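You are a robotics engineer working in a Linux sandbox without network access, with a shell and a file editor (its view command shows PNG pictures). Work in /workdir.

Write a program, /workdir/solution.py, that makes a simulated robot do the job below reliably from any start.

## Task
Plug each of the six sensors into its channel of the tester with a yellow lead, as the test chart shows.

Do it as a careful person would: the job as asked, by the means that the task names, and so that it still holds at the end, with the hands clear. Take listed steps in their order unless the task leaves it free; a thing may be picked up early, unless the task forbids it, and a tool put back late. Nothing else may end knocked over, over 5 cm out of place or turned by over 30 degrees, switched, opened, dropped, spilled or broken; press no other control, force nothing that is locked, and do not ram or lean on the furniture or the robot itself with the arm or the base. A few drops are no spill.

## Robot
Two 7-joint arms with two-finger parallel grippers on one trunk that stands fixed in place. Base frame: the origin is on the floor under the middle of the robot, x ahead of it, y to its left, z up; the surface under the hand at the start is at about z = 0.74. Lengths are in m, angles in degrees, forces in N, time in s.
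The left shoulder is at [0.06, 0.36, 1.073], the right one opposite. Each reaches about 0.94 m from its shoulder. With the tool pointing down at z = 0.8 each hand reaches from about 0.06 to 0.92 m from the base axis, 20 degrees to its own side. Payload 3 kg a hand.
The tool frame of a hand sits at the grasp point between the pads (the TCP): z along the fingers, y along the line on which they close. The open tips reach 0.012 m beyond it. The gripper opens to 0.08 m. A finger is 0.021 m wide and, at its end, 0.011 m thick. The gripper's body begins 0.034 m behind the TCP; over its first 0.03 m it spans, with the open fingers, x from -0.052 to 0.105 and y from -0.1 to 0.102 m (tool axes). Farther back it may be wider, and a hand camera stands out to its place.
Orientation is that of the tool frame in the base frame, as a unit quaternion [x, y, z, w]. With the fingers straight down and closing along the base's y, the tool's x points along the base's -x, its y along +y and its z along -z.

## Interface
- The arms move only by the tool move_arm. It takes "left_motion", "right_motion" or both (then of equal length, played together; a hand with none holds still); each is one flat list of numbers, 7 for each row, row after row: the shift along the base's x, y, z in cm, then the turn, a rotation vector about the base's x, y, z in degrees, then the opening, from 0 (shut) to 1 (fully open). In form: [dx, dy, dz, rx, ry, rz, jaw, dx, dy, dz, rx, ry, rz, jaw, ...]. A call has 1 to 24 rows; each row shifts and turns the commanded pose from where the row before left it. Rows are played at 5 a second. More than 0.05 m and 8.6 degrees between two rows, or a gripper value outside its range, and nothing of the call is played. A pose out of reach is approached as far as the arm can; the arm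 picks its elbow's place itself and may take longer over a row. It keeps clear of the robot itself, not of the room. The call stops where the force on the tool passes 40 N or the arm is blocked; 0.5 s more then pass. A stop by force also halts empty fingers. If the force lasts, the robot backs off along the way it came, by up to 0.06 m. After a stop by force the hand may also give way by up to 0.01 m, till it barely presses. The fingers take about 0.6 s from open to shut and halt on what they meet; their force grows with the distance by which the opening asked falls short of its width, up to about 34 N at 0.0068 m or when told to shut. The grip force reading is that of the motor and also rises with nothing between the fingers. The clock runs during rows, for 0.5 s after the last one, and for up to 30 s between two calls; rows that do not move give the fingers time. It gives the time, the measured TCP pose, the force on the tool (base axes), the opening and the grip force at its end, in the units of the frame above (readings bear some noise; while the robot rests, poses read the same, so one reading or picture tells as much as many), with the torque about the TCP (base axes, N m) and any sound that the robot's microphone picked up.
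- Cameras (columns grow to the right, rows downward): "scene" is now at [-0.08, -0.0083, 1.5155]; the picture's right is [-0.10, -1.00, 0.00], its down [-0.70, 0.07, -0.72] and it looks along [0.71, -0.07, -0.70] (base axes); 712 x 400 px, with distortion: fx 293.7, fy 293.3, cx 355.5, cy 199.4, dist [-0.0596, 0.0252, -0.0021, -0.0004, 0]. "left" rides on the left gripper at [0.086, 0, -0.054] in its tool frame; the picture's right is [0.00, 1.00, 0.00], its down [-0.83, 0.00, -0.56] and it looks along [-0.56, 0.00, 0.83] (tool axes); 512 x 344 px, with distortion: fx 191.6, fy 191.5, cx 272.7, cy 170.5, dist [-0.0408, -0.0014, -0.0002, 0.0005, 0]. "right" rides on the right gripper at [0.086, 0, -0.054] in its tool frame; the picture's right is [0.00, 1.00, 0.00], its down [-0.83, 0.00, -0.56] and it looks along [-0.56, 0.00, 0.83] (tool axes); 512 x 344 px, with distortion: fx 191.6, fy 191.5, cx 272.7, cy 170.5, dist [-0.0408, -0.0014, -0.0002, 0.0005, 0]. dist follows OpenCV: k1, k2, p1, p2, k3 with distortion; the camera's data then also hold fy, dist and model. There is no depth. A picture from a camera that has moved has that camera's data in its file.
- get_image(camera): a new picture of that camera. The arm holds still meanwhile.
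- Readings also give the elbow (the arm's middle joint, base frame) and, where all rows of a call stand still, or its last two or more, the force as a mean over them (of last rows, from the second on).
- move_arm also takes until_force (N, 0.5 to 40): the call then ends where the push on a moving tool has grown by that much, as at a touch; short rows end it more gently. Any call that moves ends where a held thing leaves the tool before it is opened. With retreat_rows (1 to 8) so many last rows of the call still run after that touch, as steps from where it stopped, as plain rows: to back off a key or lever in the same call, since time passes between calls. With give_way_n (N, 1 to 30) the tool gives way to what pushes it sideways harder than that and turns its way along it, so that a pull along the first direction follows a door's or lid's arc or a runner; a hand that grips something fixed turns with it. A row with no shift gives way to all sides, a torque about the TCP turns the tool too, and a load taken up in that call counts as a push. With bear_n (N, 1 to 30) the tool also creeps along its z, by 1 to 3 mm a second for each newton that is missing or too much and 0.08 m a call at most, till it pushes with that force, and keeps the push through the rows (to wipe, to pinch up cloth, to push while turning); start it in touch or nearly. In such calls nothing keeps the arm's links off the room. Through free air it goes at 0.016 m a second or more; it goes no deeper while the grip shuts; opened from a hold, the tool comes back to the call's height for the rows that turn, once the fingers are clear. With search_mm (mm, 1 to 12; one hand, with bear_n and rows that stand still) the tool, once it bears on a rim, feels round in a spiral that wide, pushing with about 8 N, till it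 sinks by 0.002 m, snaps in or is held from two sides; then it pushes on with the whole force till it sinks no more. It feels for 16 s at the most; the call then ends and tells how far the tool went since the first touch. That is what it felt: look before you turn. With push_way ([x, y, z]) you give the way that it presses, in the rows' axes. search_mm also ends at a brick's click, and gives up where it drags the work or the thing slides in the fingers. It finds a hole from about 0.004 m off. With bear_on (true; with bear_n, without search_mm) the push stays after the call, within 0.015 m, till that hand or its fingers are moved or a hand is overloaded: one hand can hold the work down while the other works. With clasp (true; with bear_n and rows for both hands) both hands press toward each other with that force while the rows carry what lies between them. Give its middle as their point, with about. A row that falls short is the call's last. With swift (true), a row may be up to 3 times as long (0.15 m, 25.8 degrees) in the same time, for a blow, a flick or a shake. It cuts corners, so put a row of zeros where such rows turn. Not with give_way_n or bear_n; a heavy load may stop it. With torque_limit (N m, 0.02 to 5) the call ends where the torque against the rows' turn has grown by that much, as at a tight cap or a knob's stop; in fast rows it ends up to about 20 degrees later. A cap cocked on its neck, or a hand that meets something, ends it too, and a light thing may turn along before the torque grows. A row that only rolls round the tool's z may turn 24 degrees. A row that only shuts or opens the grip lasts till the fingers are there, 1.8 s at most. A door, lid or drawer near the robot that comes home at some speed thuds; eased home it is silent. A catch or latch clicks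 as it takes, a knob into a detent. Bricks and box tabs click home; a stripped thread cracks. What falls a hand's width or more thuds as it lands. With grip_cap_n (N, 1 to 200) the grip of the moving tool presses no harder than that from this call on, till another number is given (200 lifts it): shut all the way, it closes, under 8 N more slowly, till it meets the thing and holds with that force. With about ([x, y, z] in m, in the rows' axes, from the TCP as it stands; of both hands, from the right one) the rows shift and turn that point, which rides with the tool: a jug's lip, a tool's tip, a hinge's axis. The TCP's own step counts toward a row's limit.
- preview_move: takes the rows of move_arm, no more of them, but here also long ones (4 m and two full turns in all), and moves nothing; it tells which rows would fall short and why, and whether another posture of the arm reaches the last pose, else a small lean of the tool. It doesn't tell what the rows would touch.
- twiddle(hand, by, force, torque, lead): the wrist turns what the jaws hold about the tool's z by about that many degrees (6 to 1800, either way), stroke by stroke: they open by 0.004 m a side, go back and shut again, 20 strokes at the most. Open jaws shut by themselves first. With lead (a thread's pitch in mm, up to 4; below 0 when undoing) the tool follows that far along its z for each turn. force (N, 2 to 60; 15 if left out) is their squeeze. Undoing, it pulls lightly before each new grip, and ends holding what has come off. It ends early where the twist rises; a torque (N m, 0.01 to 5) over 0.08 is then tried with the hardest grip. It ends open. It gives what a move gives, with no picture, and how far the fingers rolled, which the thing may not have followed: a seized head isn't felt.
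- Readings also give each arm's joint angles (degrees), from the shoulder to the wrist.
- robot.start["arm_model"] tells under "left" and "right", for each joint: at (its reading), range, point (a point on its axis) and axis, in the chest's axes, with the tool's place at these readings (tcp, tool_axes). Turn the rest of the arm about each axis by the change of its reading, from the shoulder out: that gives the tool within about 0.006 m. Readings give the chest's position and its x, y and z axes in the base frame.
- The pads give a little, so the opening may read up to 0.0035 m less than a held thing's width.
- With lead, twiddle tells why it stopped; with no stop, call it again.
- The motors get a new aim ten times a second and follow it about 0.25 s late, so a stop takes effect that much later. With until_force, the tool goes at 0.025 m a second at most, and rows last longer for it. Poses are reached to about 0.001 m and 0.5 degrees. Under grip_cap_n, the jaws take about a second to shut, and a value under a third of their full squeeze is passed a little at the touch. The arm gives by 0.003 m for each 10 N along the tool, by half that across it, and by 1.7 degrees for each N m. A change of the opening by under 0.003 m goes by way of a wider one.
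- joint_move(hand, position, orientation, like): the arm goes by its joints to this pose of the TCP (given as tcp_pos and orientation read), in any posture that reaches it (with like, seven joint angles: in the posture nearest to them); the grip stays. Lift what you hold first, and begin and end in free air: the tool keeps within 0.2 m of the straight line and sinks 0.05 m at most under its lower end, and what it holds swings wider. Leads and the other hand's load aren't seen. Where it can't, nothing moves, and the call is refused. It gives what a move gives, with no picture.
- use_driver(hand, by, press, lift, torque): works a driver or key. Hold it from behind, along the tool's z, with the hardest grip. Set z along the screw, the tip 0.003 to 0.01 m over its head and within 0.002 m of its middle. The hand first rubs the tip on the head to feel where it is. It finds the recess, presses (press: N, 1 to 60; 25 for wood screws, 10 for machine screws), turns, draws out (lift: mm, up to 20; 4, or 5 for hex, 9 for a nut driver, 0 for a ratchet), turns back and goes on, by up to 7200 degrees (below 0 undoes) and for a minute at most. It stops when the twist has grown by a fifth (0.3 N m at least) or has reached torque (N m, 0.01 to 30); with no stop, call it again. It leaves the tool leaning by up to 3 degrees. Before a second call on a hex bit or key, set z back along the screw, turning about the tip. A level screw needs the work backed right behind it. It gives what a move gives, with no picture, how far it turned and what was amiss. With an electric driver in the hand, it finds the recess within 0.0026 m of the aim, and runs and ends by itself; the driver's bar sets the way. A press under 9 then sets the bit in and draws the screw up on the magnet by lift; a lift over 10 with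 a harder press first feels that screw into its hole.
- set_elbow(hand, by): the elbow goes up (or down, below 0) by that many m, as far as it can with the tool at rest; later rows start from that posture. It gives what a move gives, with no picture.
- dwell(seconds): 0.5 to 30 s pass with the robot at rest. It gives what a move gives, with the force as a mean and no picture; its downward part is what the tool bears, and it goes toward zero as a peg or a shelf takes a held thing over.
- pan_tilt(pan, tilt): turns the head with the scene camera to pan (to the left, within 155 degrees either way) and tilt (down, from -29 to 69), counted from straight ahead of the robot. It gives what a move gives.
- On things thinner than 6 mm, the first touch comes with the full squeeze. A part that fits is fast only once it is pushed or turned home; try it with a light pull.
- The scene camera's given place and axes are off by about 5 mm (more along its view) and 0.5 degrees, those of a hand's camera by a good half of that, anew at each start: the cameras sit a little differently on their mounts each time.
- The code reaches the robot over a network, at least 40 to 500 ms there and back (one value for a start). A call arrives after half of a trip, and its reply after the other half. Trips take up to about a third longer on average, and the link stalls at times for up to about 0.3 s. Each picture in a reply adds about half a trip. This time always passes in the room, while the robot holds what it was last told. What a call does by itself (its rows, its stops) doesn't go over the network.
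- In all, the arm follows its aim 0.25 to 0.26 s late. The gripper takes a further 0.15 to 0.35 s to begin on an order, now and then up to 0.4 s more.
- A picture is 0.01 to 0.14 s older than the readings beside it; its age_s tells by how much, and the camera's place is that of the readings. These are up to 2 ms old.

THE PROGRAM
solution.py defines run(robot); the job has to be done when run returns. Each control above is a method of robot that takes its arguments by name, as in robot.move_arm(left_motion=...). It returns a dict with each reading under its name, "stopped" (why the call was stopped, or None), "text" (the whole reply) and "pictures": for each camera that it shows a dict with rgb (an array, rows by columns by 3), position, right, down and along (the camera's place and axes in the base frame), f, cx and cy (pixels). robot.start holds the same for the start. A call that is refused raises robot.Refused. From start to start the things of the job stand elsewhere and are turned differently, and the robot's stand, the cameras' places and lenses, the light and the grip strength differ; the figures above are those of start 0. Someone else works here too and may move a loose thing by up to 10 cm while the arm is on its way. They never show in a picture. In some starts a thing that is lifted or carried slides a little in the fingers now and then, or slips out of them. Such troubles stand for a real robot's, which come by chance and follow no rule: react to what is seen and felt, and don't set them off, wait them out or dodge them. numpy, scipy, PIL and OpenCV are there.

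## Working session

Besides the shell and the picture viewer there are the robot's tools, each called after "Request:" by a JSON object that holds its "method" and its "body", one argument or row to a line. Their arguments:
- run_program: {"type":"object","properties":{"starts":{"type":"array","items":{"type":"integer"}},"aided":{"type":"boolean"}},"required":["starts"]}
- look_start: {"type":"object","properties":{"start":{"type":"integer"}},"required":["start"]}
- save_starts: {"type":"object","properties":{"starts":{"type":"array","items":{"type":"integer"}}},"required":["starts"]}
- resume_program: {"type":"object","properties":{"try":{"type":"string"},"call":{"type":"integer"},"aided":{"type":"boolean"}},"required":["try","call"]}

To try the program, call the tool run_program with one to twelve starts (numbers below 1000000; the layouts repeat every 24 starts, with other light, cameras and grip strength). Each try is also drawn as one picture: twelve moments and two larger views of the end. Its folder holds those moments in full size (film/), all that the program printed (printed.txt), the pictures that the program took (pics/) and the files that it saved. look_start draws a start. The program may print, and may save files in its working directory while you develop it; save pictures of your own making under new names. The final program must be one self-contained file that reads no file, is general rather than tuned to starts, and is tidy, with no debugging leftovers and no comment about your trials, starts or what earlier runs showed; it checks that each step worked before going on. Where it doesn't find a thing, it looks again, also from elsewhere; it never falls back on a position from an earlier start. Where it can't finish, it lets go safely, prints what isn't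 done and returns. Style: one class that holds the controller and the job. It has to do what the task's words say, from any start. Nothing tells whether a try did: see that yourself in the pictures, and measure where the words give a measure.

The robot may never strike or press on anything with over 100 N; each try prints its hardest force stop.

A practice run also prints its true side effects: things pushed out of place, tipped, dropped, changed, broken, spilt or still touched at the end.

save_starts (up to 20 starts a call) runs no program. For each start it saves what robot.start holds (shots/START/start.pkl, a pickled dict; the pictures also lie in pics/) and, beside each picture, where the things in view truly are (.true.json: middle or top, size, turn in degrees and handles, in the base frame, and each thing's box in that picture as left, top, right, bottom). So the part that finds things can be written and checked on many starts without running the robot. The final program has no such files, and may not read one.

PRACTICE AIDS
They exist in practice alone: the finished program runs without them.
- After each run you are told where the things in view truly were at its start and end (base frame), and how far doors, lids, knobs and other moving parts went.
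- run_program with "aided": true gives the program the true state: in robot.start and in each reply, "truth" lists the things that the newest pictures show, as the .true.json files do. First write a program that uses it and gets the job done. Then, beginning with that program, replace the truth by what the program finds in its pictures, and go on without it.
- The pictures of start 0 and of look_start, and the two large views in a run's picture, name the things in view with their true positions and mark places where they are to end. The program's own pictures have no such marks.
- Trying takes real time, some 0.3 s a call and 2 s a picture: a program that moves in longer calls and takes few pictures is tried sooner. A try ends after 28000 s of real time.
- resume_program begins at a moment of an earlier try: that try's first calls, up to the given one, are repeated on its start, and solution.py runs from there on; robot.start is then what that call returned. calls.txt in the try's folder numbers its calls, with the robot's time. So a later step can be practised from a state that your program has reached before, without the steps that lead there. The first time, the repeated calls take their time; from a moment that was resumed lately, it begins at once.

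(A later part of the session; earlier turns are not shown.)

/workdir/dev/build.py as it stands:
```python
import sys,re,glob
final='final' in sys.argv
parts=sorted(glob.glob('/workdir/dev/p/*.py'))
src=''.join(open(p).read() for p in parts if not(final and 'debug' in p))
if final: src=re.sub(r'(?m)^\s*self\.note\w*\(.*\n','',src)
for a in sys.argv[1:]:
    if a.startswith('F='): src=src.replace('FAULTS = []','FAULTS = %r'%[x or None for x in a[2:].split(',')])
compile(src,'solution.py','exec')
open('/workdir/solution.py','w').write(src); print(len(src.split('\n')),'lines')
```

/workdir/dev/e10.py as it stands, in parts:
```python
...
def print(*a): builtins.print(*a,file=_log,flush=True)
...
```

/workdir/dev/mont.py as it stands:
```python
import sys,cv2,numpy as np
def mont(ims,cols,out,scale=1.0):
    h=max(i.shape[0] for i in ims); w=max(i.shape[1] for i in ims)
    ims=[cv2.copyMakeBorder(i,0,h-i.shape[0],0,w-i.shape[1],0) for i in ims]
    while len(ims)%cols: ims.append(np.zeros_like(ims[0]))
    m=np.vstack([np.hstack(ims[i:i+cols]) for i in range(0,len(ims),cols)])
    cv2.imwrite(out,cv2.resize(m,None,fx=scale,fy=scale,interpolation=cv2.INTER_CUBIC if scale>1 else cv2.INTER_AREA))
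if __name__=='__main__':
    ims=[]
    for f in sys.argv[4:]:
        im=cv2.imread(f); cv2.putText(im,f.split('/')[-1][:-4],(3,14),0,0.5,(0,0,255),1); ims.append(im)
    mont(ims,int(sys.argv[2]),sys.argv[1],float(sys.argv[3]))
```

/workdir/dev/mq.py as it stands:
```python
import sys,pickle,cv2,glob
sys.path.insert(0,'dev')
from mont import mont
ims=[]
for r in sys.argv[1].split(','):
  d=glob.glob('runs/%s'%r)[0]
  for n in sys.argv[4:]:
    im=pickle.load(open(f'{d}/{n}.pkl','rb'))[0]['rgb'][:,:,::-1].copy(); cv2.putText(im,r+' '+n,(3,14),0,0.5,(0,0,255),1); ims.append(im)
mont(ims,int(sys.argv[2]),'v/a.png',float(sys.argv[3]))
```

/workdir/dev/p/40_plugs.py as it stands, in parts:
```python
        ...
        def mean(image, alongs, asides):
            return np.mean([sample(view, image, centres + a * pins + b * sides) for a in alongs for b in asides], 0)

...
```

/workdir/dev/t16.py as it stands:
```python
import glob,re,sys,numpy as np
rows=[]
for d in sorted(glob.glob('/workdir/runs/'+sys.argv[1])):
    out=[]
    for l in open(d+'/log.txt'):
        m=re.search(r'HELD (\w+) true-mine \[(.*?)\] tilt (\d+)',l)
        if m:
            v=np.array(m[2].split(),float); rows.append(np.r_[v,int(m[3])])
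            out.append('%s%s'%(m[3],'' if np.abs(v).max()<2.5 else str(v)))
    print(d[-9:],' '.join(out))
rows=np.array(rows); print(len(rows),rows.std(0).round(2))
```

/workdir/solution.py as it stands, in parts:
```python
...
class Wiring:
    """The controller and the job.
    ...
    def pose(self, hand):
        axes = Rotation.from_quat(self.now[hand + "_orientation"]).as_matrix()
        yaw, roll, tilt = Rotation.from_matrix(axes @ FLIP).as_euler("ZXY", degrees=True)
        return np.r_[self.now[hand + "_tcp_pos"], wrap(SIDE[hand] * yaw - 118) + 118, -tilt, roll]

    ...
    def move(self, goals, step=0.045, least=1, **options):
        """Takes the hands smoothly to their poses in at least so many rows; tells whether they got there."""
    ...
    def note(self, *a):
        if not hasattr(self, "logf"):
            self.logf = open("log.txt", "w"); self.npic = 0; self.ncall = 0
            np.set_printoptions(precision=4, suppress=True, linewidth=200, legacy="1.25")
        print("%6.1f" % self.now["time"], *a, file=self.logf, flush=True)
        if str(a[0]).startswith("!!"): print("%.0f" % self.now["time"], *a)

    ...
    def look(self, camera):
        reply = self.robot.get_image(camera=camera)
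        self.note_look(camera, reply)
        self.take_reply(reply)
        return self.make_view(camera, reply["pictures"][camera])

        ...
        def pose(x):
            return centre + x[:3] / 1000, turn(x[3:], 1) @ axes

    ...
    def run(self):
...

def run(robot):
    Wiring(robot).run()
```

```bash
cd /workdir; awk '$1>=600 && $1<=925' runs/026_start2043/log.txt | grep -v "moved\|spot\|preview" | cut -c1-260
```

```text
 600.0   pic 56 right []
 600.0 plans [(15.7, array([ 0.7807, -0.33  ]), 1.0, array([ 75., -31.,   0.]), True), (20.8, array([ 0.7274, -0.3293]), 1.0, array([ 77., -31.,   0.]), True)] 5
 607.3   pic 57 right []
 607.3 relook [-0.0011 -0.0004  0.    ] 0.8766751766327919
 611.9 down [-0.  0.  0.] [ 0.0007  0.0006 -0.0009 -0.0268 -0.0721  0.4059] [0.5, -0.3, 0.5]
 614.0 shut right 0.0128 27.9
 617.9 == advance 5 10 ['right'] [] left {'left': None, 'right': {'tip': array([-0.0222,  0.    ,  0.0249]), 'tilt': 59.0, 'true': True}}
 632.5   pic 58 left [([0.651, -0.249, 0.944], 74.0, 2), ([0.66, -0.178, 1.298], -92.0, 59)]
 634.7   pic 59 left [([0.651, -0.249, 0.944], 74.0, 2), ([0.66, -0.178, 1.298], -92.0, 59)]
 637.4   pic 60 left [([0.651, -0.249, 0.944], 74.0, 2), ([0.66, -0.178, 1.298], -92.0, 59)]
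 638.7   pic 61 left [([0.651, -0.249, 0.944], 74.0, 2), ([0.66, -0.178, 1.298], -92.0, 59)]
 638.7 hanging [ 0.6512 -0.2491  0.9428] -16.01913550572484 0.9492662192206417 [-0.0047 -0.005  -1.    ]
 642.9   pic 62 left [([0.651, -0.249, 0.944], 74.0, 2), ([0.66, -0.178, 1.298], -92.0, 59)]
 642.9 hanging [ 0.6519 -0.2502  0.9413] -14.93371502485708 0.9523251073083845 [-0.0226  0.0058 -0.9997]
 650.6 shut left 0.0127 28.3
 650.6   pic 63 left [([0.651, -0.249, 0.944], 74.0, 1), ([0.66, -0.178, 1.298], -91.0, 59)]
 650.6 HELD left true-mine [-1.   0.6  2.7] tilt 1 yaw 74.0
 650.6 == advance 5 10 ['left', 'right'] [] right {'left': {'tip': array([-0.0246,  0.    ,  0.0156]), 'tilt': 67.33747887573409, 'true': True}, 'right': {'tip': array([-0.0222,  0.    ,  0.0249]), 'tilt': 59.0, 'true': True}}
 666.9   pic 64 right [([0.623, -0.109, 0.909], 90.0, 1), ([0.78, -0.149, 0.865], 90.0, 1)]
 666.9 HELD right true-mine [ 0.  -0.8 -0.1] tilt 1 yaw 90.0
 672.5   >> the right tool went since the first touch: [0.0, -0.0002, -0.0068] | heard: snap | stopped in row 3 (right hand): it sank and bears again, or is held from two sides; the commanded pose is now the measured one
 672.5 insert right 5 0 1 [-0.1 -0.4 -8.4]
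 686.6 == advance 5 10 ['left'] [5] right {'left': {'tip': array([-0.0246,  0.    ,  0.0156]), 'tilt': 67.33747887573409, 'true': True}, 'right': None}
 686.6   pic 65 left [([0.623, -0.109, 0.91], 90.0, 1)]
 686.6 HELD left true-mine [-1.8  0.1  2.9] tilt 1 yaw 90.0
 703.0   >> the left tool went since the first touch: [-0.0001, -0.0005, -0.0031] | stopped in row 3 (left hand): it sank and bears again, or is held from two sides; the commanded pose is now the measured one
 704.8 insert left 10 0 0 [ 1.1 -1.  -8.6]
 722.0   >> the left tool went since the first touch: [0.0001, -0.0005, -0.0027] | stopped in row 3 (left hand): it sank and bears again, or is held from two sides; the commanded pose is now the measured one
 723.8 insert left 10 1 0 [ 1.4 -0.9 -8.3]
 740.2   >> the left tool went since the first touch: [0.0002, -0.0004, -0.0028] | stopped in row 3 (left hand): it sank and bears again, or is held from two sides; the commanded pose is now the measured one
 742.0 insert left 10 2 0 [ 1.5 -1.2 -8.4]
 755.3   >> the left tool went since the first touch: [-0.0028, 0.0001, -0.0053] | stopped in row 3 (left hand): it sank and bears again, or is held from two sides; the commanded pose is now the measured one
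 757.1 insert left 10 3 0 [ 1.7 -0.4 -8.2]
 771.3   >> the left tool went since the first touch: [-0.0067, -0.0026, -0.0094] | stopped in row 3 (left hand): it sank and bears again, or is held from two sides; the commanded pose is now the measured one
 773.1 insert left 10 4 0 [-11.3  -3.9 -12.1]
 777.8 !! setback a plug doesn't go in
 777.8 == advance 5 10 ['left'] [5] right {'left': {'tip': array([-0.0203,  0.    ,  0.026 ]), 'tilt': 50.0, 'true': False}, 'right': None}
 799.1 shut right 0.0128 27.7
 802.1   >> heard: pop
 802.1 == advance 5 10 ['left', 'right'] [] right {'left': {'tip': array([-0.0203,  0.    ,  0.026 ]), 'tilt': 50.0, 'true': False}, 'right': {'tip': array([-0.0231,  0.    ,  0.0257]), 'tilt': 59.0, 'true': True}}
 820.4 == advance 5 10 ['left', 'right'] [] right {'left': {'tip': array([-0.0203,  0.    ,  0.026 ]), 'tilt': 50.0, 'true': False}, 'right': {'tip': array([-0.0231,  0.    ,  0.0257]), 'tilt': 59.0, 'true': True}}
 823.5 == advance 5 10 ['right'] [] right {'left': None, 'right': {'tip': array([-0.0231,  0.    ,  0.0257]), 'tilt': 59.0, 'true': True}}
 837.4   pic 66 left [([0.656, -0.234, 0.954], 72.0, 28), ([0.661, -0.179, 1.297], -106.0, 60)]
 839.6   pic 67 left [([0.656, -0.234, 0.954], 72.0, 28), ([0.661, -0.179, 1.297], -106.0, 60)]
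 842.3   pic 68 left [([0.656, -0.234, 0.954], 72.0, 28), ([0.661, -0.179, 1.297], -106.0, 60)]
 843.8   pic 69 left [([0.656, -0.234, 0.954], 72.0, 28), ([0.661, -0.179, 1.297], -106.0, 60)]
 843.8 hanging [ 0.6567 -0.2343  0.953 ] -13.162306797740381 0.9191826222272719 [ 0.4182 -0.2274 -0.8795]
 848.7   pic 70 left [([0.656, -0.234, 0.954], 72.0, 28), ([0.661, -0.179, 1.297], -106.0, 60)]
 848.7 hanging [ 0.6574 -0.2352  0.9524] -13.894530137673318 0.9510093258899219 [ 0.4205 -0.2289 -0.878 ]
 855.9 !! setback the hanging plug wasn't caught
 855.9 == advance 5 10 ['right'] [] right {'left': None, 'right': {'tip': array([-0.0231,  0.    ,  0.0257]), 'tilt': 59.0, 'true': True}}
 869.8   pic 71 left [([0.645, -0.23, 0.954], 58.0, 28), ([0.661, -0.178, 1.298], -120.0, 60)]
 872.0   pic 72 left [([0.645, -0.23, 0.954], 58.0, 28), ([0.661, -0.178, 1.298], -120.0, 60)]
 874.7   pic 73 left [([0.645, -0.23, 0.954], 58.0, 28), ([0.661, -0.178, 1.298], -120.0, 60)]
 876.0   pic 74 left [([0.645, -0.23, 0.954], 58.0, 28), ([0.662, -0.178, 1.298], -120.0, 60)]
 876.0 hanging [ 0.645  -0.2301  0.9537] -31.591775669574954 0.9295437508735394 [ 0.3491 -0.3342 -0.8755]
 881.7   pic 75 left [([0.645, -0.23, 0.954], 58.0, 28), ([0.661, -0.178, 1.298], -120.0, 60)]
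 881.7 hanging [ 0.6469 -0.2324  0.9518] -32.90481850748881 0.9399572346627882 [ 0.3395 -0.3248 -0.8827]
 888.6 !! setback the hanging plug wasn't caught
 888.6 == advance 5 10 ['right'] [] right {'left': None, 'right': {'tip': array([-0.0231,  0.    ,  0.0257]), 'tilt': 59.0, 'true': True}}
 902.5   pic 76 left [([0.668, -0.233, 0.954], 88.0, 28), ([0.66, -0.177, 1.297], -90.0, 60)]
 904.9   pic 77 left [([0.668, -0.233, 0.954], 88.0, 28), ([0.66, -0.177, 1.297], -90.0, 60)]
 907.5   pic 78 left [([0.668, -0.233, 0.954], 88.0, 28), ([0.66, -0.177, 1.297], -90.0, 60)]
 909.0   pic 79 left [([0.668, -0.233, 0.954], 88.0, 28), ([0.66, -0.177, 1.297], -90.0, 60)]
 909.0 hanging [ 0.6676 -0.2327  0.9532] 1.265323119463737 0.9297581611425492 [ 0.4609 -0.1095 -0.8807]
 913.2   pic 80 left [([0.668, -0.233, 0.954], 88.0, 28), ([0.66, -0.177, 1.297], -90.0, 60)]
 913.2 hanging [ 0.6681 -0.2331  0.9529] 0.752382753442923 0.947665583431538 [ 0.466  -0.112  -0.8777]
 920.3 !! setback the hanging plug wasn't caught
 920.3 == advance 5 10 ['right'] [] right {'left': None, 'right': {'tip': array([-0.0231,  0.    ,  0.0257]), 'tilt': 59.0, 'true': True}}
```

```bash
cd /workdir; awk '$2>=686 && $2<=712' runs/026_start2043/calls.txt | cut -c1-100; ls runs/026_start2043/film; grep -h "adjust" runs/026_start2043/log.txt | cut -c1-600; grep -h HELD runs/026_start2043/log.txt; grep -h insert runs/026_start2043/log.txt; python3 dev/mq.py 026_start2043 2 1.4 p064 p065
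```

```text
335 686.6 s move_arm
336 686.7 s get_image
337 687.7 s move_arm
338 689.4 s move_arm
339 691.6 s move_arm
340 693.7 s move_arm
341 695.1 s move_arm
342 703.0 s move_arm
343 704.8 s move_arm
344 706.3 s move_arm
345 707.6 s move_arm
346 708.6 s move_arm
347 710.6 s move_arm
348 711.9 s move_arm
00_0s.png
01_44s.png
02_83s.png
03_124s.png
04_181s.png
05_255s.png
06_399s.png
07_551s.png
08_724s.png
09_849s.png
10_999s.png
11_1155s.png
  36.5 adjust [5 8 8 8 8 4 6 6 8 6 5 6] 0.18984302343026416 1.9453805699619942 {'left': array([-1.3215,  1.4311,  0.525 , -0.3071,  0.1717, -0.4446]), 'right': array([-2.8776,  0.0488, -3.2543, -0.1946,  0.0842, -0.4863])} [[ 0.7786  0.0903  0.801 ]
 100.5 HELD left true-mine [-1.6  0.5  2.2] tilt 1 yaw 74.0
 117.1 HELD right true-mine [ 0.3 -0.1 -1.3] tilt 2 yaw 90.0
 136.8 HELD left true-mine [-1.5 -0.1  1.9] tilt 1 yaw 90.0
 269.2 HELD right true-mine [0.2 0.2 0.1] tilt 1 yaw -57.0
 284.5 HELD left true-mine [ 0.1  0.8 -1.2] tilt 1 yaw -91.0
 304.6 HELD right true-mine [-0.9 -0.1 -0.3] tilt 2 yaw -91.0
 380.4 HELD left true-mine [  -2.9  100.6 -124.2] tilt 1 yaw 90.0
 396.8 HELD right true-mine [ -0.2  44.7 -47.9] tilt 0 yaw 91.0
 419.2 HELD left true-mine [ 26.4 -87.  -90.2] tilt 1 yaw 90.0
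 535.1 HELD right true-mine [0.1 0.  0.4] tilt 2 yaw 79.0
 551.5 HELD left true-mine [ 0.7  2.5 -1.4] tilt 7 yaw 90.0
 575.2 HELD right true-mine [-0.4  0.2  0.6] tilt 0 yaw 90.0
 650.6 HELD left true-mine [-1.   0.6  2.7] tilt 1 yaw 74.0
 666.9 HELD right true-mine [ 0.  -0.8 -0.1] tilt 1 yaw 90.0
 686.6 HELD left true-mine [-1.8  0.1  2.9] tilt 1 yaw 90.0
 122.8 insert right 3 0 1 [ 0.6 -0.3 -8.3]
 150.8 insert left 11 0 1 [  0.9  -0.4 -11.7]
 290.3 insert left 2 0 1 [ 0.9 -0.9 -7.7]
 317.9 insert right 6 0 1 [ 1.1  0.5 -9. ]
 403.8 insert right 4 0 1 [ 0.1 -0.5 -8.9]
 433.5 insert left 8 0 1 [  0.9   0.1 -10.2]
 561.0 insert left 1 0 1 [ 0.6 -3.8 -5.9]
 587.6 insert right 9 0 1 [ 0.3  0.  -9.6]
 672.5 insert right 5 0 1 [-0.1 -0.4 -8.4]
 704.8 insert left 10 0 0 [ 1.1 -1.  -8.6]
 723.8 insert left 10 1 0 [ 1.4 -0.9 -8.3]
 742.0 insert left 10 2 0 [ 1.5 -1.2 -8.4]
 757.1 insert left 10 3 0 [ 1.7 -0.4 -8.2]
 773.1 insert left 10 4 0 [-11.3  -3.9 -12.1]
```

View /workdir/v/a.png

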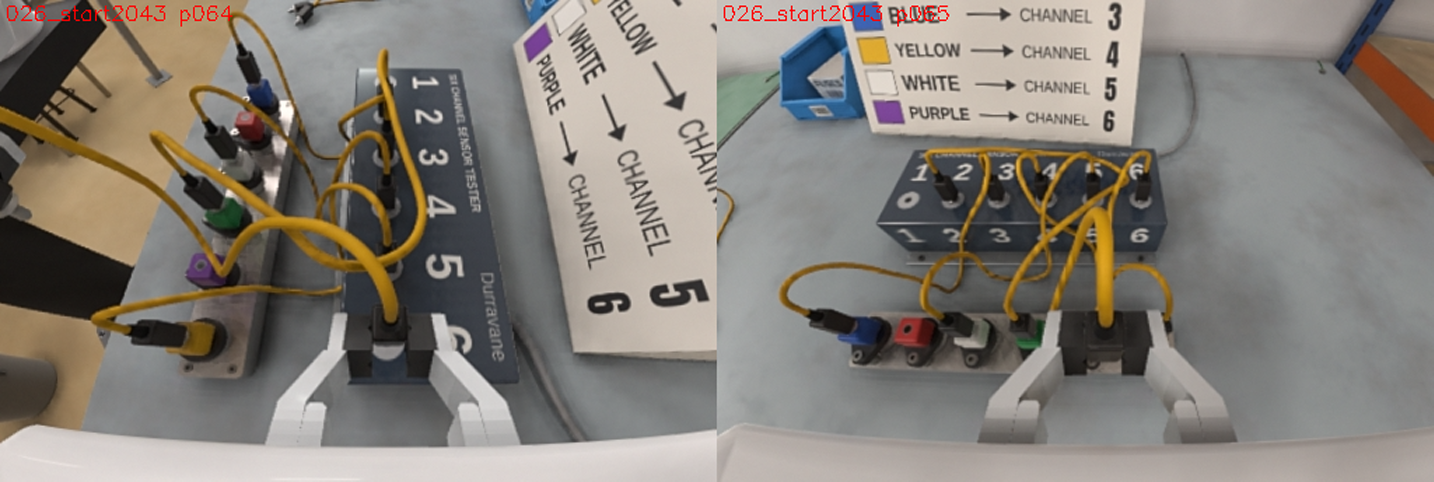

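```bash
cd /workdir/dev; python3 build.py; python3 - <<'EOF'
s=open('/workdir/solution.py').read()
s=s.replace('''def run(robot):
    Wiring(robot).run()''','''def run(robot):
    w=Wiring(robot)
    w.jaw={"left":0.0,"right":1.0}
    w.note("x")
    w.look("left")
    print([ (t["centre"],t["tilt"]) for t in w.truth if t["name"]=="test plug"], w.pose("left"))
    w.move({"right":(0.70,-0.30,0.95,180,0)})
    w.move({"right":(0.70,-0.33,0.92,260,45)})
    w.move({"right":(0.70,-0.26,0.83,270,70)})
    w.look("right")
    w.move({"right":(0.74,-0.25,0.88,270,60)})
    w.look("right")
    w.look("scene")
''')
open('/workdir/solution.py','w').write(s)
EOF
```

```text
1114 lines
```

Request:
{"method": "resume_program", "body": {
  "try": "026_start2043",
  "call": 343,
  "aided": true
}}

```text
start 2043: the program ran to its end; ended at 746 s after 8 calls; force stops 1, the hardest at 48 N; side effects: tw holder is still touched; picture: runs/027_start2043/film.png
truly, at the start (base frame, m): test lead middle [0.662, 0.319, 0.744]; test plug middle [0.616, 0.203, 0.747], turned -35.0 degrees; test plug middle [0.663, 0.206, 0.747], turned 68.0 degrees; test lead middle [0.716, 0.323, 0.744]; test plug middle [0.7, 0.205, 0.747], turned -177.0 degrees; test plug middle [0.746, 0.208, 0.747], turned 174.0 degrees; test lead middle [0.854, 0.339, 0.743]; test plug middle [0.826, 0.223, 0.747], turned 94.0 degrees; test plug middle [0.874, 0.221, 0.747], turned 74.0 degrees; test lead middle [0.78, -0.443, 0.744]; test plug middle [0.725, -0.329, 0.747], turned 70.0 degrees; test plug middle [0.779, -0.331, 0.747], turned -72.0 degrees; test lead middle [0.675, -0.368, 0.743]; test plug middle [0.673, -0.249, 0.747], turned -93.0 degrees; test plug middle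 [0.72, -0.258, 0.747], turned -115.0 degrees; test lead middle [0.818, -0.36, 0.743]
truly, at the end (base frame, m): test lead middle [0.667, 0.307, 0.755]; test plug middle [0.604, 0.207, 0.747], turned -27.0 degrees; test plug middle [0.666, 0.193, 0.747], turned 17.0 degrees; test lead middle [0.718, 0.037, 0.813]; test plug middle [0.651, 0.09, 0.818], turned -92.0 degrees; test plug middle [0.78, -0.006, 0.817], turned -91.0 degrees; test lead middle [0.748, 0.416, 0.758]; test plug middle [0.654, 0.361, 0.747], turned -57.0 degrees; test plug middle [0.662, 0.336, 0.747], turned -22.0 degrees; test lead middle [0.783, -0.431, 0.743]; test plug middle [0.725, -0.329, 0.747], turned -53.0 degrees; test plug middle [0.792, -0.305, 0.747], turned -157.0 degrees; test lead middle [0.719, -0.098, 0.813]; test plug middle [0.65, -0.15, 0.817], turned 90.0 degrees; test plug middle [0.78, -0.054, 0.817], turned 90.0 degrees; test lead middle [0.718, -0.039, 0.816]
[([0.604, 0.207, 0.747], 90), ([0.666, 0.193, 0.747], 90), ([0.651, 0.09, 0.818], 4), ([0.78, -0.006, 0.817], 1), ([0.654, 0.361, 0.747], 90), ([0.662, 0.336, 0.747], 87), ([0.725, -0.329, 0.747], 90), ([0.792, -0.305, 0.747], 90), ([0.65, -0.15, 0.817], 0), ([0.78, -0.054, 0.817], 1)] [ 0.6372  0.1161  0.7886  2.6463 62.6256 -4.6955]
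```

```bash
cd /workdir; python3 - <<'EOF'
import cv2
im=cv2.imread('runs/026_start2043/film/08_724s.png'); print(im.shape)
h,w=im.shape[:2]
cv2.imwrite('v/a.png',cv2.resize(im[int(h*.25):int(h*.75),int(w*.3):int(w*.75)],None,fx=3,fy=3,interpolation=cv2.INTER_CUBIC))
EOF
awk '$1>=686 && $1<=780' runs/026_start2043/log.txt | grep "moved\|>>" | cut -c1-200 | head -50
```

```text
(400, 640, 3)
 686.6    moved {'r': [0.55, -0.35, 1.1, 90.071, 13.898, 0.09]} [[0.0, 1.0, -0.0]] [[10, -10, -4, 126, -16, 66, -77]]
 687.7    moved {'l': [0.595, -0.102, 0.905, -0.127, 67.571, 0.223]} [[-0.0, -0.0, -0.0]] [[33, 34, 16, 108, -114, 53, -43]]
 689.4    moved {'l': [0.596, -0.1, 0.836, -0.254, 67.413, -0.381]} [[1.0, 1.0, 0.0]] [[35, 42, 15, 105, -119, 55, -37]]
 691.6    moved {'l': [0.626, -0.103, 0.834, 0.444, 66.841, 0.256]} [[-1.0, -1.0, -0.0]] [[34, 46, 14, 100, -118, 52, -40]]
 693.7    moved {'l': [0.656, -0.101, 0.834, 0.032, 67.571, -0.159]} [[-1.0, 1.0, -1.0]] [[33, 48, 13, 95, -120, 50, -41]]
 695.1    moved {'l': [0.645, -0.102, 0.835, 0.032, 67.571, -0.159]} [[0.0, -0.0, 0.0]] [[33, 47, 13, 97, -120, 51, -40]]
 703.0   >> the left tool went since the first touch: [-0.0001, -0.0005, -0.0031] | stopped in row 3 (left hand): it sank and bears again, or is held from two sides; the commanded pose is now the meas
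 706.3    moved {'l': [0.647, -0.102, 0.839, -0.35, 66.903, 0.094]} [[1.0, 1.0, -11.0]] [[34, 47, 12, 96, -118, 50, -41]]
 707.6    moved {'l': [0.626, -0.103, 0.842, 0.096, 66.903, -0.063]} [[-1.0, -1.0, -0.0]] [[35, 44, 13, 100, -118, 52, -40]]
 708.6    moved {'l': [0.628, -0.102, 0.834, 0.095, 67.571, -0.064]} [[1.0, -1.0, 1.0]] [[35, 46, 13, 99, -119, 52, -39]]
 710.6    moved {'l': [0.656, -0.1, 0.832, 0.095, 67.571, -0.064]} [[-1.0, 1.0, -0.0]] [[34, 48, 12, 94, -119, 50, -41]]
 711.9    moved {'l': [0.644, -0.102, 0.832, 0.096, 66.999, -0.063]} [[-1.0, -0.0, -0.0]] [[34, 47, 12, 97, -118, 50, -40]]
 712.9    moved {'l': [0.645, -0.101, 0.832, -0.477, 67.412, -0.095]} [[0.0, 1.0, -0.0]] [[34, 47, 12, 97, -120, 50, -40]]
 713.8    moved {'l': [0.645, -0.102, 0.832, 0.032, 67.412, -0.159]} [[0.0, -0.0, -0.0]] [[34, 47, 12, 96, -119, 50, -40]]
 722.0   >> the left tool went since the first touch: [0.0001, -0.0005, -0.0027] | stopped in row 3 (left hand): it sank and bears again, or is held from two sides; the commanded pose is now the measu
 725.3    moved {'l': [0.646, -0.102, 0.838, -0.159, 66.999, -0.032]} [[0.0, 0.0, -12.0]] [[35, 47, 11, 96, -118, 49, -41]]
 726.7    moved {'l': [0.627, -0.102, 0.843, -0.063, 66.999, -0.096]} [[0.0, -0.0, 0.0]] [[36, 44, 12, 100, -118, 51, -40]]
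 728.5    moved {'l': [0.645, -0.085, 0.833, -0.064, 67.571, -0.095]} [[-0.0, 1.0, 0.0]] [[34, 45, 10, 99, -120, 50, -38]]
 730.5    moved {'l': [0.644, -0.114, 0.832, -0.064, 67.571, -0.095]} [[-1.0, -1.0, -1.0]] [[36, 48, 11, 94, -118, 50, -41]]
 731.9    moved {'l': [0.645, -0.101, 0.832, 0.412, 67.159, 0.414]} [[0.0, 1.0, -0.0]] [[35, 47, 11, 96, -118, 50, -40]]
 740.2   >> the left tool went since the first touch: [0.0002, -0.0004, -0.0028] | stopped in row 3 (left hand): it sank and bears again, or is held from two sides; the commanded pose is now the measu
 743.6    moved {'l': [0.647, -0.103, 0.838, -0.096, 66.999, 0.063]} [[0.0, 0.0, -12.0]] [[36, 46, 10, 96, -118, 49, -41]]
 744.3    moved {'l': [0.644, -0.102, 0.842, -0.254, 66.999, 0.031]} [[-1.0, 0.0, -0.0]] [[36, 46, 10, 97, -117, 49, -41]]
 745.8    moved {'l': [0.652, -0.117, 0.834, -0.159, 67.507, -0.032]} [[2.0, 0.0, 1.0]] [[36, 49, 10, 93, -117, 49, -42]]
 747.8    moved {'l': [0.65, -0.09, 0.831, 0.254, 67.412, -0.032]} [[0.0, -1.0, -1.0]] [[35, 47, 9, 97, -119, 49, -39]]
 749.1    moved {'l': [0.649, -0.102, 0.833, 0.254, 67.412, -0.032]} [[-1.0, -0.0, 0.0]] [[36, 47, 10, 96, -118, 49, -40]]
 750.2    moved {'l': [0.651, -0.101, 0.833, -0.254, 67.412, 0.032]} [[1.0, 1.0, 0.0]] [[36, 47, 10, 95, -118, 49, -40]]
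 751.2    moved {'l': [0.65, -0.102, 0.832, -0.254, 67.412, 0.032]} [[-0.0, -0.0, -0.0]] [[36, 48, 10, 95, -118, 49, -40]]
 755.3   >> the left tool went since the first touch: [-0.0028, 0.0001, -0.0053] | stopped in row 3 (left hand): it sank and bears again, or is held from two sides; the commanded pose is now the measu
 758.6    moved {'l': [0.647, -0.102, 0.839, -0.318, 66.903, -0.065]} [[0.0, 0.0, -12.0]] [[36, 46, 9, 96, -117, 48, -40]]
 759.4    moved {'l': [0.645, -0.102, 0.842, 0.191, 67.412, -0.127]} [[-0.0, -0.0, -0.0]] [[36, 46, 9, 97, -117, 49, -40]]
 761.2    moved {'l': [0.622, -0.102, 0.832, 0.191, 67.412, -0.127]} [[-0.0, -0.0, -0.0]] [[38, 45, 10, 100, -117, 51, -38]]
 763.3    moved {'l': [0.652, -0.102, 0.833, -0.318, 67.411, 0.35]} [[1.0, 0.0, 1.0]] [[36, 48, 9, 95, -118, 48, -40]]
 764.6    moved {'l': [0.64, -0.102, 0.833, 0.254, 66.903, -0.031]} [[0.0, -0.0, 1.0]] [[37, 46, 9, 97, -117, 49, -39]]
 771.3   >> the left tool went since the first touch: [-0.0067, -0.0026, -0.0094] | stopped in row 3 (left hand): it sank and bears again, or is held from two sides; the commanded pose is now the meas
 774.9    moved {'l': [0.633, -0.106, 0.838, 0.063, 66.744, 0.096]} [[-0.0, -0.0, -12.0]] [[38, 45, 9, 98, -116, 49, -40]]
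 776.2    moved {'l': [0.625, -0.102, 0.846, -0.296, 49.543, -0.368]} [[0.0, -0.0, 0.0]] [[31, 42, 13, 98, -98, 36, -59]]
 777.8    moved {'l': [0.642, -0.101, 0.904, 0.152, 50.158, 0.055]} [[-1.0, 1.0, -0.0]] [[29, 38, 14, 98, -92, 36, -67]]
 779.1    moved {'l': [0.621, -0.108, 0.912, -0.067, 66.172, 0.317]} [[1.0, 1.0, 1.0]] [[37, 36, 10, 103, -110, 47, -46]]
```

View /workdir/v/a.png

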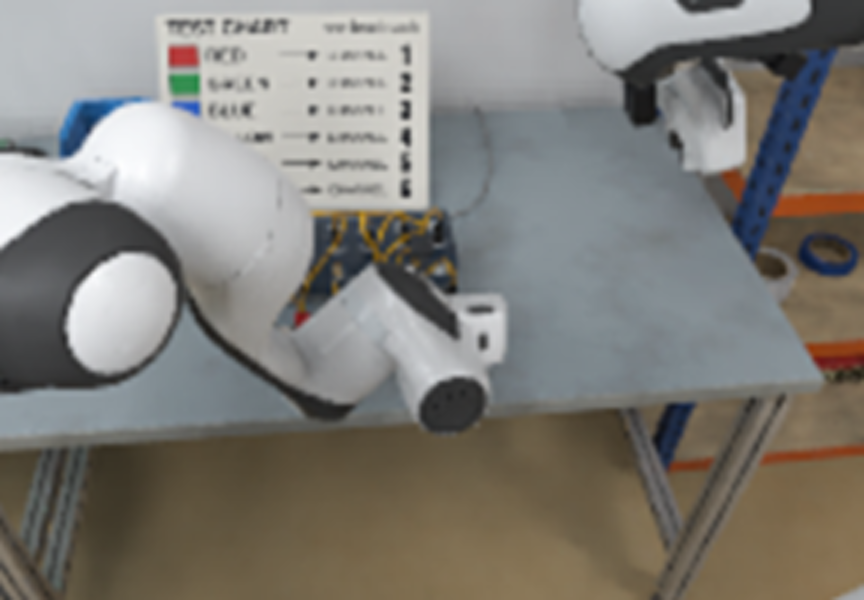

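```bash
cd /workdir; awk '$1>=515 && $1<=1045' runs/026_start2046/log.txt | grep -v "moved\|spot\|preview" | cut -c1-210 | awk '!/ pic /||NR%4==0' | head -90
```

```text
 515.7 shut left 0.0122 19.9
 519.8 !! FAULT 3 untrue left
 519.8 == advance 1 9 ['left'] [] right {'left': {'tip': array([-0.0229,  0.    ,  0.0258]), 'tilt': 59.0, 'true': False}, 'right': None}
 534.6   pic 48 right [([0.653, 0.2, 0.996], -150.0, 3), ([0.66, 0.177, 1.297], 89.0, 59), ([0.677, 0.23, 0.975], -126.0, 2), ([0.659, 0.255, 0.986], -130.0, 1)]
 542.1 hanging [0.6585 0.2557 0.9862] -36.98506905597176 0.9500390851619656 [-0.0127  0.0017 -0.9999]
 551.6 hanging [0.6586 0.2559 0.9861] -37.55056834685643 0.9516273898839168 [-0.0133 -0.0002 -0.9999]
 564.0 shut right 0.0127 20.3
 564.0   pic 53 right [([0.67, 0.213, 0.995], -143.0, 3), ([0.66, 0.177, 1.297], 89.0, 59), ([0.682, 0.232, 0.974], -126.0, 1), ([0.658, 0.256, 0.986], -144.0, 2)]
 564.0 HELD right true-mine [-0.4  0.  -0.1] tilt 2 yaw -144.0
 564.0 == advance 1 9 ['left', 'right'] [] left {'left': {'tip': array([-0.0229,  0.    ,  0.0258]), 'tilt': 59.0, 'true': False}, 'right': {'tip': array([-0.0232,  0.    ,  0.0152]), 'tilt': 66.63007917784267,
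 576.7 == advance 1 9 ['left', 'right'] [] right {'left': {'tip': array([-0.0229,  0.    ,  0.0258]), 'tilt': 59.0, 'true': False}, 'right': {'tip': array([-0.0232,  0.    ,  0.0152]), 'tilt': 66.63007917784267
 580.0 == advance 1 9 ['right'] [] right {'left': None, 'right': {'tip': array([-0.0232,  0.    ,  0.0152]), 'tilt': 66.63007917784267, 'true': True}}
 601.4   pic 57 left [([0.682, -0.228, 0.942], -98.0, 5), ([0.657, -0.179, 1.311], 92.0, 67)]
 601.4 hanging [ 0.6883 -0.2357  0.9236] -34.531391071485515 0.6349583428958823 [ 0.3861 -0.2649 -0.8836]
 601.4 !! setback a second lead has come up with the held one
 601.4 == advance 1 9 ['right'] [] right {'left': None, 'right': {'tip': array([-0.0232,  0.    ,  0.0152]), 'tilt': 66.63007917784267, 'true': True}}
 618.7   pic 58 left [([0.673, -0.195, 0.94], -101.0, 5), ([0.656, -0.18, 1.312], 76.0, 67)]
 626.0 hanging [ 0.6729 -0.1954  0.9392] -9.461994322217912 0.7380173423502594 [-0.045  -0.0408 -0.9982]
 626.0 !! setback a second lead has come up with the held one
 626.0 == advance 1 9 ['right'] [] right {'left': None, 'right': {'tip': array([-0.0232,  0.    ,  0.0152]), 'tilt': 66.63007917784267, 'true': True}}
 645.3   pic 63 left [([0.661, -0.23, 0.939], -120.0, 5), ([0.657, -0.18, 1.311], 60.0, 70)]
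 649.9 hanging [ 0.6612 -0.231   0.9378] -32.69164126085159 0.7287361173831586 [-0.0455 -0.0459 -0.9979]
 649.9 !! setback a second lead has come up with the held one
 649.9 == advance 1 9 ['right'] [] right {'left': None, 'right': {'tip': array([-0.0232,  0.    ,  0.0152]), 'tilt': 66.63007917784267, 'true': True}}
 672.3   pic 68 left [([0.676, -0.198, 0.936], -88.0, 7), ([0.656, -0.181, 1.311], 91.0, 70)]
 674.3 hanging [ 0.6782 -0.2006  0.9272] 2.5911749693499218 0.6459912845937515 [ 0.4305 -0.2828 -0.8572]
 674.3 !! setback a second lead has come up with the held one
 674.3 == advance 1 9 ['right'] [] right {'left': None, 'right': {'tip': array([-0.0232,  0.    ,  0.0152]), 'tilt': 66.63007917784267, 'true': True}}
 697.9   pic 73 left [([0.653, -0.251, 0.935], -71.0, 12), ([0.656, -0.18, 1.311], 74.0, 70)]
 697.9 hanging [ 0.6544 -0.2522  0.9335] 14.862369652329242 0.6715148502537229 [-0.0063 -0.1795 -0.9837]
 702.6 hanging [ 0.6528 -0.2515  0.934 ] 23.648414708131497 0.7145724080656741 [-0.0539 -0.1598 -0.9857]
 709.6 !! setback the hanging plug wasn't caught
 709.6 == advance 1 9 ['right'] [] right {'left': None, 'right': {'tip': array([-0.0232,  0.    ,  0.0152]), 'tilt': 66.63007917784267, 'true': True}}
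 729.2   pic 77 left [([0.649, -0.249, 0.935], -75.0, 9), ([0.657, -0.18, 1.311], 60.0, 70)]
 731.5 hanging [ 0.6511 -0.2488  0.9349] 39.73485562402578 0.6727532917707829 [ 0.0614 -0.1298 -0.9896]
 737.9 hanging [ 0.6534 -0.2503  0.9324] -40.45612361419867 0.7657854153851698 [ 0.1123 -0.1464 -0.9828]
 745.4 !! setback the hanging plug wasn't caught
 745.4 == advance 1 9 ['right'] [] right {'left': None, 'right': {'tip': array([-0.0232,  0.    ,  0.0152]), 'tilt': 66.63007917784267, 'true': True}}
 762.8   pic 81 left [([0.67, -0.247, 0.936], -53.0, 9), ([0.656, -0.179, 1.311], 90.0, 70)]
 767.1 hanging [ 0.6694 -0.2455  0.9348] -42.93702146359649 0.6813981470843722 [ 0.032  -0.0785 -0.9964]
 773.6   pic 84 left [([0.67, -0.247, 0.936], -53.0, 9), ([0.656, -0.179, 1.311], 90.0, 70)]
 773.6 hanging [ 0.6719 -0.2476  0.933 ] -36.68003762856091 0.8908122835418308 [ 0.0865 -0.109  -0.9903]
 781.2 shut left 0.0129 19.9
 781.2 HELD left true-mine [-0.1 -0.5  1. ] tilt 9 yaw -37.0
 781.2 == advance 1 9 ['left', 'right'] [] right {'left': {'tip': array([-0.0212,  0.    ,  0.0187]), 'tilt': 59.0, 'true': True}, 'right': {'tip': array([-0.0232,  0.    ,  0.0152]), 'tilt': 66.63007917784267,
 794.0 == advance 1 9 ['left', 'right'] [] left {'left': {'tip': array([-0.0212,  0.    ,  0.0187]), 'tilt': 59.0, 'true': True}, 'right': {'tip': array([-0.0232,  0.    ,  0.0152]), 'tilt': 66.63007917784267, 
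 811.8 HELD left true-mine [-0.5 -0.5  0.9] tilt 1 yaw -91.0
 822.5   >> the left tool went since the first touch: [0.0006, -0.0005, -0.0037] | stopped in row 3 (left hand): it sank and bears again, or is held from two sides; the commanded pose is now the measured one
 824.4 insert left 1 0 0 [ 1.1 -0.6 -9.1]
 839.0   >> the left tool went since the first touch: [-0.0001, -0.0001, -0.0022] | stopped in row 3 (left hand): it sank and bears again, or is held from two sides; the commanded pose is now the measured one
 840.8 insert left 1 1 0 [ 1.4 -0.  -8.2]
 860.4   >> the left tool went since the first touch: [0.0002, -0.001, -0.0048] | stopped in row 3 (left hand): it sank and bears again, or is held from two sides; the commanded pose is now the measured one
 862.2   >> heard: snap
 862.2 insert left 1 2 1 [  1.2  -0.6 -10. ]
 877.9 == advance 1 9 ['right'] [1] left {'left': None, 'right': {'tip': array([-0.0232,  0.    ,  0.0152]), 'tilt': 66.63007917784267, 'true': True}}
 877.9 HELD right true-mine [-1.  -0.4  0.1] tilt 5 yaw 180.0
 890.9   >> the right tool went since the first touch: [-0.0002, 0.0, -0.0065] | heard: snap | stopped in row 3 (right hand): it sank and bears again, or is held from two sides; the commanded pose is now the me
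 890.9 insert right 9 0 1 [  1.7  -0.5 -10.2]
 901.3 == advance 5 10 [] [] left {'left': None, 'right': None}
 903.7 plans [(18.2, array([ 0.8888, -0.2885]), 1.0, array([117., -31.,   0.]), True), (22.9, array([ 0.843 , -0.2754]), 1.0, array([106., -31.,   0.]), True)] 4
 910.9   pic 89 right []
 910.9 relook [ 0.001  -0.0004 -0.    ] 0.8363430903727536
 915.4 down [ 0.  0. -0.] [ 0.0006 -0.0004  0.0001  0.3455 -0.3104 -0.2275] [0.5, 1.1, -1.0]
 917.9 shut right 0.013 20.0
 922.4 == advance 5 10 ['right'] [] left {'left': None, 'right': {'tip': array([-0.0226,  0.    ,  0.0258]), 'tilt': 59.0, 'true': True}}
 944.0   pic 93 left []
 944.0 hanging [ 0.6515 -0.251   0.9432] -19.7907300867443 0.9497641828511723 [ 0.0062 -0.0052 -1.    ]
 948.3 hanging [ 0.6518 -0.2513  0.9427] -18.033961479568283 0.951747367131616 [-0.0039  0.0043 -1.    ]
 955.9 shut left 0.0128 19.7
 955.9 HELD left true-mine [  -1.6  101.5 -125.7] tilt 0 yaw 90.0
 955.9 == advance 5 10 ['left', 'right'] [] right {'left': {'tip': array([-0.0225, -0.    ,  0.0161]), 'tilt': 66.29503026181911, 'true': True}, 'right': {'tip': array([-0.0226,  0.    ,  0.0258]), 'tilt': 59.0
 972.8   pic 96 right []
 972.8 HELD right true-mine [  1.2  46.7 -50.5] tilt 0 yaw 91.0
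 979.6   >> the right tool went since the first touch: [0.0002, -0.0003, -0.0064] | heard: snap | stopped in row 3 (right hand): it sank and bears again, or is held from two sides; the commanded pose is now the
 979.6 insert right 5 0 1 [  0.7  -0.9 -10. ]
 994.4 == advance 5 10 ['left'] [5] right {'left': {'tip': array([-0.0225, -0.    ,  0.0161]), 'tilt': 66.29503026181911, 'true': True}, 'right': None}
 994.4 HELD left true-mine [ 25.9 -40.2 -93.4] tilt 0 yaw 90.0
1007.0   >> the left tool went since the first touch: [-0.0001, 0.0, -0.0067] | heard: snap | stopped in row 3 (left hand): it sank and bears again, or is held from two sides; the commanded pose is now the meas
1007.0 insert left 10 0 1 [  1.1  -0.2 -11.4]
1017.8 == advance 0 7 [] [] right {'left': None, 'right': None}
1020.5 plans [] 2
1023.7   pic 99 left []
1023.7 plans [] 2
1027.9 plans [] 1
1034.0   pic 101 right []
1034.0 plans [] 3
1037.7 plans [] 1
1041.4   pic 103 right []
1041.4 plans [] 0
1041.4 !! setback no lead lies within reach
```

```bash
cd /workdir; awk '$1>=570 && $1<=830' runs/026_start2045/log.txt | grep -v "moved\|spot\|preview" | cut -c1-210 | awk '!/ pic /||NR%4==0' | head -60; python3 dev/t16.py '02[26]_*' | tail -1; grep -h HELD runs/02[26]_*/log.txt | python3 -c "
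import sys,re,numpy as np
R=[list(map(float,re.search(r'\[(.*?)\]',l)[1].split())) for l in sys.stdin if abs(abs(float(l.split()[-1]))-90)>5]
R=np.array([r for r in R if max(map(abs,r))<10]); print(len(R),R.mean(0),R.std(0),R.min(0),R.max(0))"
```

```text
 572.9 !! FAULT 3 low6 right
 577.6 HELD left true-mine [ 0.4  0.9 -3. ] tilt 5 yaw -91.0
 585.7   >> the left tool went since the first touch: [-0.0012, -0.0034, -0.0071] | stopped in row 3 (left hand): it sank and bears again, or is held from two sides; the commanded pose is now the measured one
 587.6   >> heard: snap
 587.6 insert left 1 0 1 [-0.2 -2.4 -4.7]
 602.9 == advance 1 9 ['right'] [1] left {'left': None, 'right': {'tip': array([-0.0237,  0.    ,  0.0154]), 'tilt': 66.0, 'true': False}}
 625.6 shut left 0.0127 20.1
 628.9   >> heard: pop
 628.9 == advance 1 9 ['left', 'right'] [] left {'left': {'tip': array([-0.0282, -0.    ,  0.0254]), 'tilt': 59.0, 'true': True}, 'right': {'tip': array([-0.0237,  0.    ,  0.0154]), 'tilt': 66.0, 'true': False
 646.4 == advance 1 9 ['left', 'right'] [] left {'left': {'tip': array([-0.0282, -0.    ,  0.0254]), 'tilt': 59.0, 'true': True}, 'right': {'tip': array([-0.0237,  0.    ,  0.0154]), 'tilt': 66.0, 'true': False
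 649.7 == advance 1 9 ['left'] [] left {'left': {'tip': array([-0.0282, -0.    ,  0.0254]), 'tilt': 59.0, 'true': True}, 'right': None}
 670.8   pic 58 right [([0.665, 0.171, 1.297], -91.0, 94), ([0.65, 0.191, 0.898], -60.0, 11)]
 670.8 hanging [0.6504 0.1904 0.8981] 32.05961442212936 0.9174279647162201 [ 0.0941 -0.142  -0.9854]
 675.4 hanging [0.6499 0.1901 0.8989] 32.679517628082834 0.9458225077820621 [ 0.0981 -0.1328 -0.9863]
 683.0 shut right 0.0129 19.7
 683.0 HELD right true-mine [ 0.5  0.2 -0.9] tilt 1 yaw -59.0
 683.0 == advance 1 9 ['left', 'right'] [] left {'left': {'tip': array([-0.0282, -0.    ,  0.0254]), 'tilt': 59.0, 'true': True}, 'right': {'tip': array([-0.0237,  0.    ,  0.0161]), 'tilt': 66.0, 'true': True}
 698.4   pic 61 left [([0.782, 0.043, 0.861], -90.0, 35), ([0.627, 0.002, 0.908], -90.0, 2)]
 698.4 HELD left true-mine [-0.1  2.3 -4.7] tilt 35 yaw -90.0
 718.4   >> the left tool went since the first touch: [0.0034, -0.0027, -0.0133]
 720.2 insert left 1 0 0 [  4.   -3.  -12.8]
 742.5   >> the left tool went since the first touch: [-0.0014, 0.0111, -0.0008]
 744.3 insert left 1 1 0 [  0.4   7.9 -15.7]
 762.1   >> the left tool went since the first touch: [0.0009, 0.0053, -0.0071] | stopped in row 3 (left hand): it sank and bears again, or is held from two sides; the commanded pose is now the measured one
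 762.1 insert left 1 2 0 [  1.4   5.4 -15.8]
 789.7   >> the left tool went since the first touch: [0.0017, -0.0035, -0.0002]
 791.5 insert left 1 3 0 [  2.2  -9.6 -10.5]
 796.0   >> stopped in row 3 (left hand): the force on the tool changed by as much as was asked; the commanded pose now lies on the row's line, as far along as the tool got
 797.0   >> stopped in row 2 (left hand): the force on the tool changed by as much as was asked; the commanded pose now lies on the row's line, as far along as the tool got
 800.7   >> stopped in row 2 (left hand): the force on the tool passed its limit at 45 N (the readings are from after the stop); the commanded pose is now the measured one
 817.5   >> the left tool went since the first touch: [-0.0055, -0.0018, 0.0002]
 817.5 insert left 1 4 0 [-4.4 -0.4 12. ]
 821.5 !! setback a plug doesn't go in
 821.5 == advance 1 9 ['left', 'right'] [] left {'left': {'tip': array([-0.0338, -0.    ,  0.0141]), 'tilt': 84.84005895324316, 'true': False}, 'right': {'tip': array([-0.0237,  0.    ,  0.0161]), 'tilt': 66.0,
306 [ 5.93 28.63 34.65  4.04]
94 [ 0.28617021  0.05425532 -0.85531915] [1.03621663 0.62034049 1.39426004] [-3.6 -2.7 -4.4] [4.5 2.9 3. ]
```

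```bash
cd /workdir; grep -n "pic 4[3-9]\|plans" runs/026_start2046/log.txt | cut -c1-330 | head -12; python3 dev/mq.py 026_start2046 3 1 p017 p046 p048 p051 p057 p072
```

```text
31:  53.1 plans [(14.3, array([ 0.6516, -0.3113]), 0.94, array([122., -31.,   0.]), True), (14.9, array([ 0.7444, -0.2374]), 0.97, array([107., -31.,   0.]), True), (18.2, array([ 0.8891, -0.2885]), 1.0, array([117., -31.,   0.]), True), (18.3, array([ 0.61  , -0.2877]), 0.92, array([121., -31.,   0.]), True), (20.5, array([ 0.6
94: 174.6 plans [(13.0, array([0.6343, 0.2294]), 0.99, array([ 96., -31.,   0.]), True), (14.5, array([0.7229, 0.2005]), 0.94, array([ 59., -31.,   0.]), True), (17.5, array([0.8118, 0.2136]), 1.0, array([ 94., -31.,  -8.]), True), (18.4, array([0.5872, 0.2273]), 0.98, array([ 96., -31.,   0.]), True), (19.9, array([0.6828, 0.22
189: 378.3 plans [(14.9, array([ 0.7444, -0.2373]), 0.98, array([108., -31.,   0.]), True), (18.2, array([ 0.8888, -0.2886]), 1.0, array([116., -31.,   0.]), True), (20.0, array([ 0.6986, -0.2246]), 0.98, array([109., -31.,   0.]), True), (22.9, array([ 0.8431, -0.2754]), 0.99, array([106., -31.,   0.]), True)] 5
218: 430.4   pic 43 left [([0.65, -0.249, 0.943], 69.0, 1), ([0.661, -0.177, 1.298], -90.0, 60)]
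226: 447.5   pic 44 right [([0.623, -0.061, 0.909], 90.0, 1), ([0.78, -0.101, 0.866], 91.0, 1)]
237: 469.9   pic 45 left [([0.623, -0.061, 0.909], 90.0, 1)]
251: 501.3   pic 46 left []
252: 501.3 plans [(14.6, array([0.7227, 0.2003]), 0.97, array([ 59., -31.,   0.]), True), (17.5, array([0.8116, 0.2139]), 1.0, array([ 94., -31.,  -8.]), True), (20.0, array([0.6823, 0.225 ]), 0.98, array([ 66., -31.,   0.]), True), (21.6, array([0.7655, 0.1999]), 0.94, array([ 88., -31.,   0.]), True)] 5
256: 509.0   pic 47 left []
268: 534.6   pic 48 right [([0.653, 0.2, 0.996], -150.0, 3), ([0.66, 0.177, 1.297], 89.0, 59), ([0.677, 0.23, 0.975], -126.0, 2), ([0.659, 0.255, 0.986], -130.0, 1)]
270: 537.1   pic 49 right [([0.653, 0.2, 0.996], -150.0, 3), ([0.66, 0.177, 1.297], 89.0, 59), ([0.677, 0.23, 0.975], -126.0, 2), ([0.659, 0.255, 0.986], -130.0, 1)]
447: 903.7 plans [(18.2, array([ 0.8888, -0.2885]), 1.0, array([117., -31.,   0.]), True), (22.9, array([ 0.843 , -0.2754]), 1.0, array([106., -31.,   0.]), True)] 4
```

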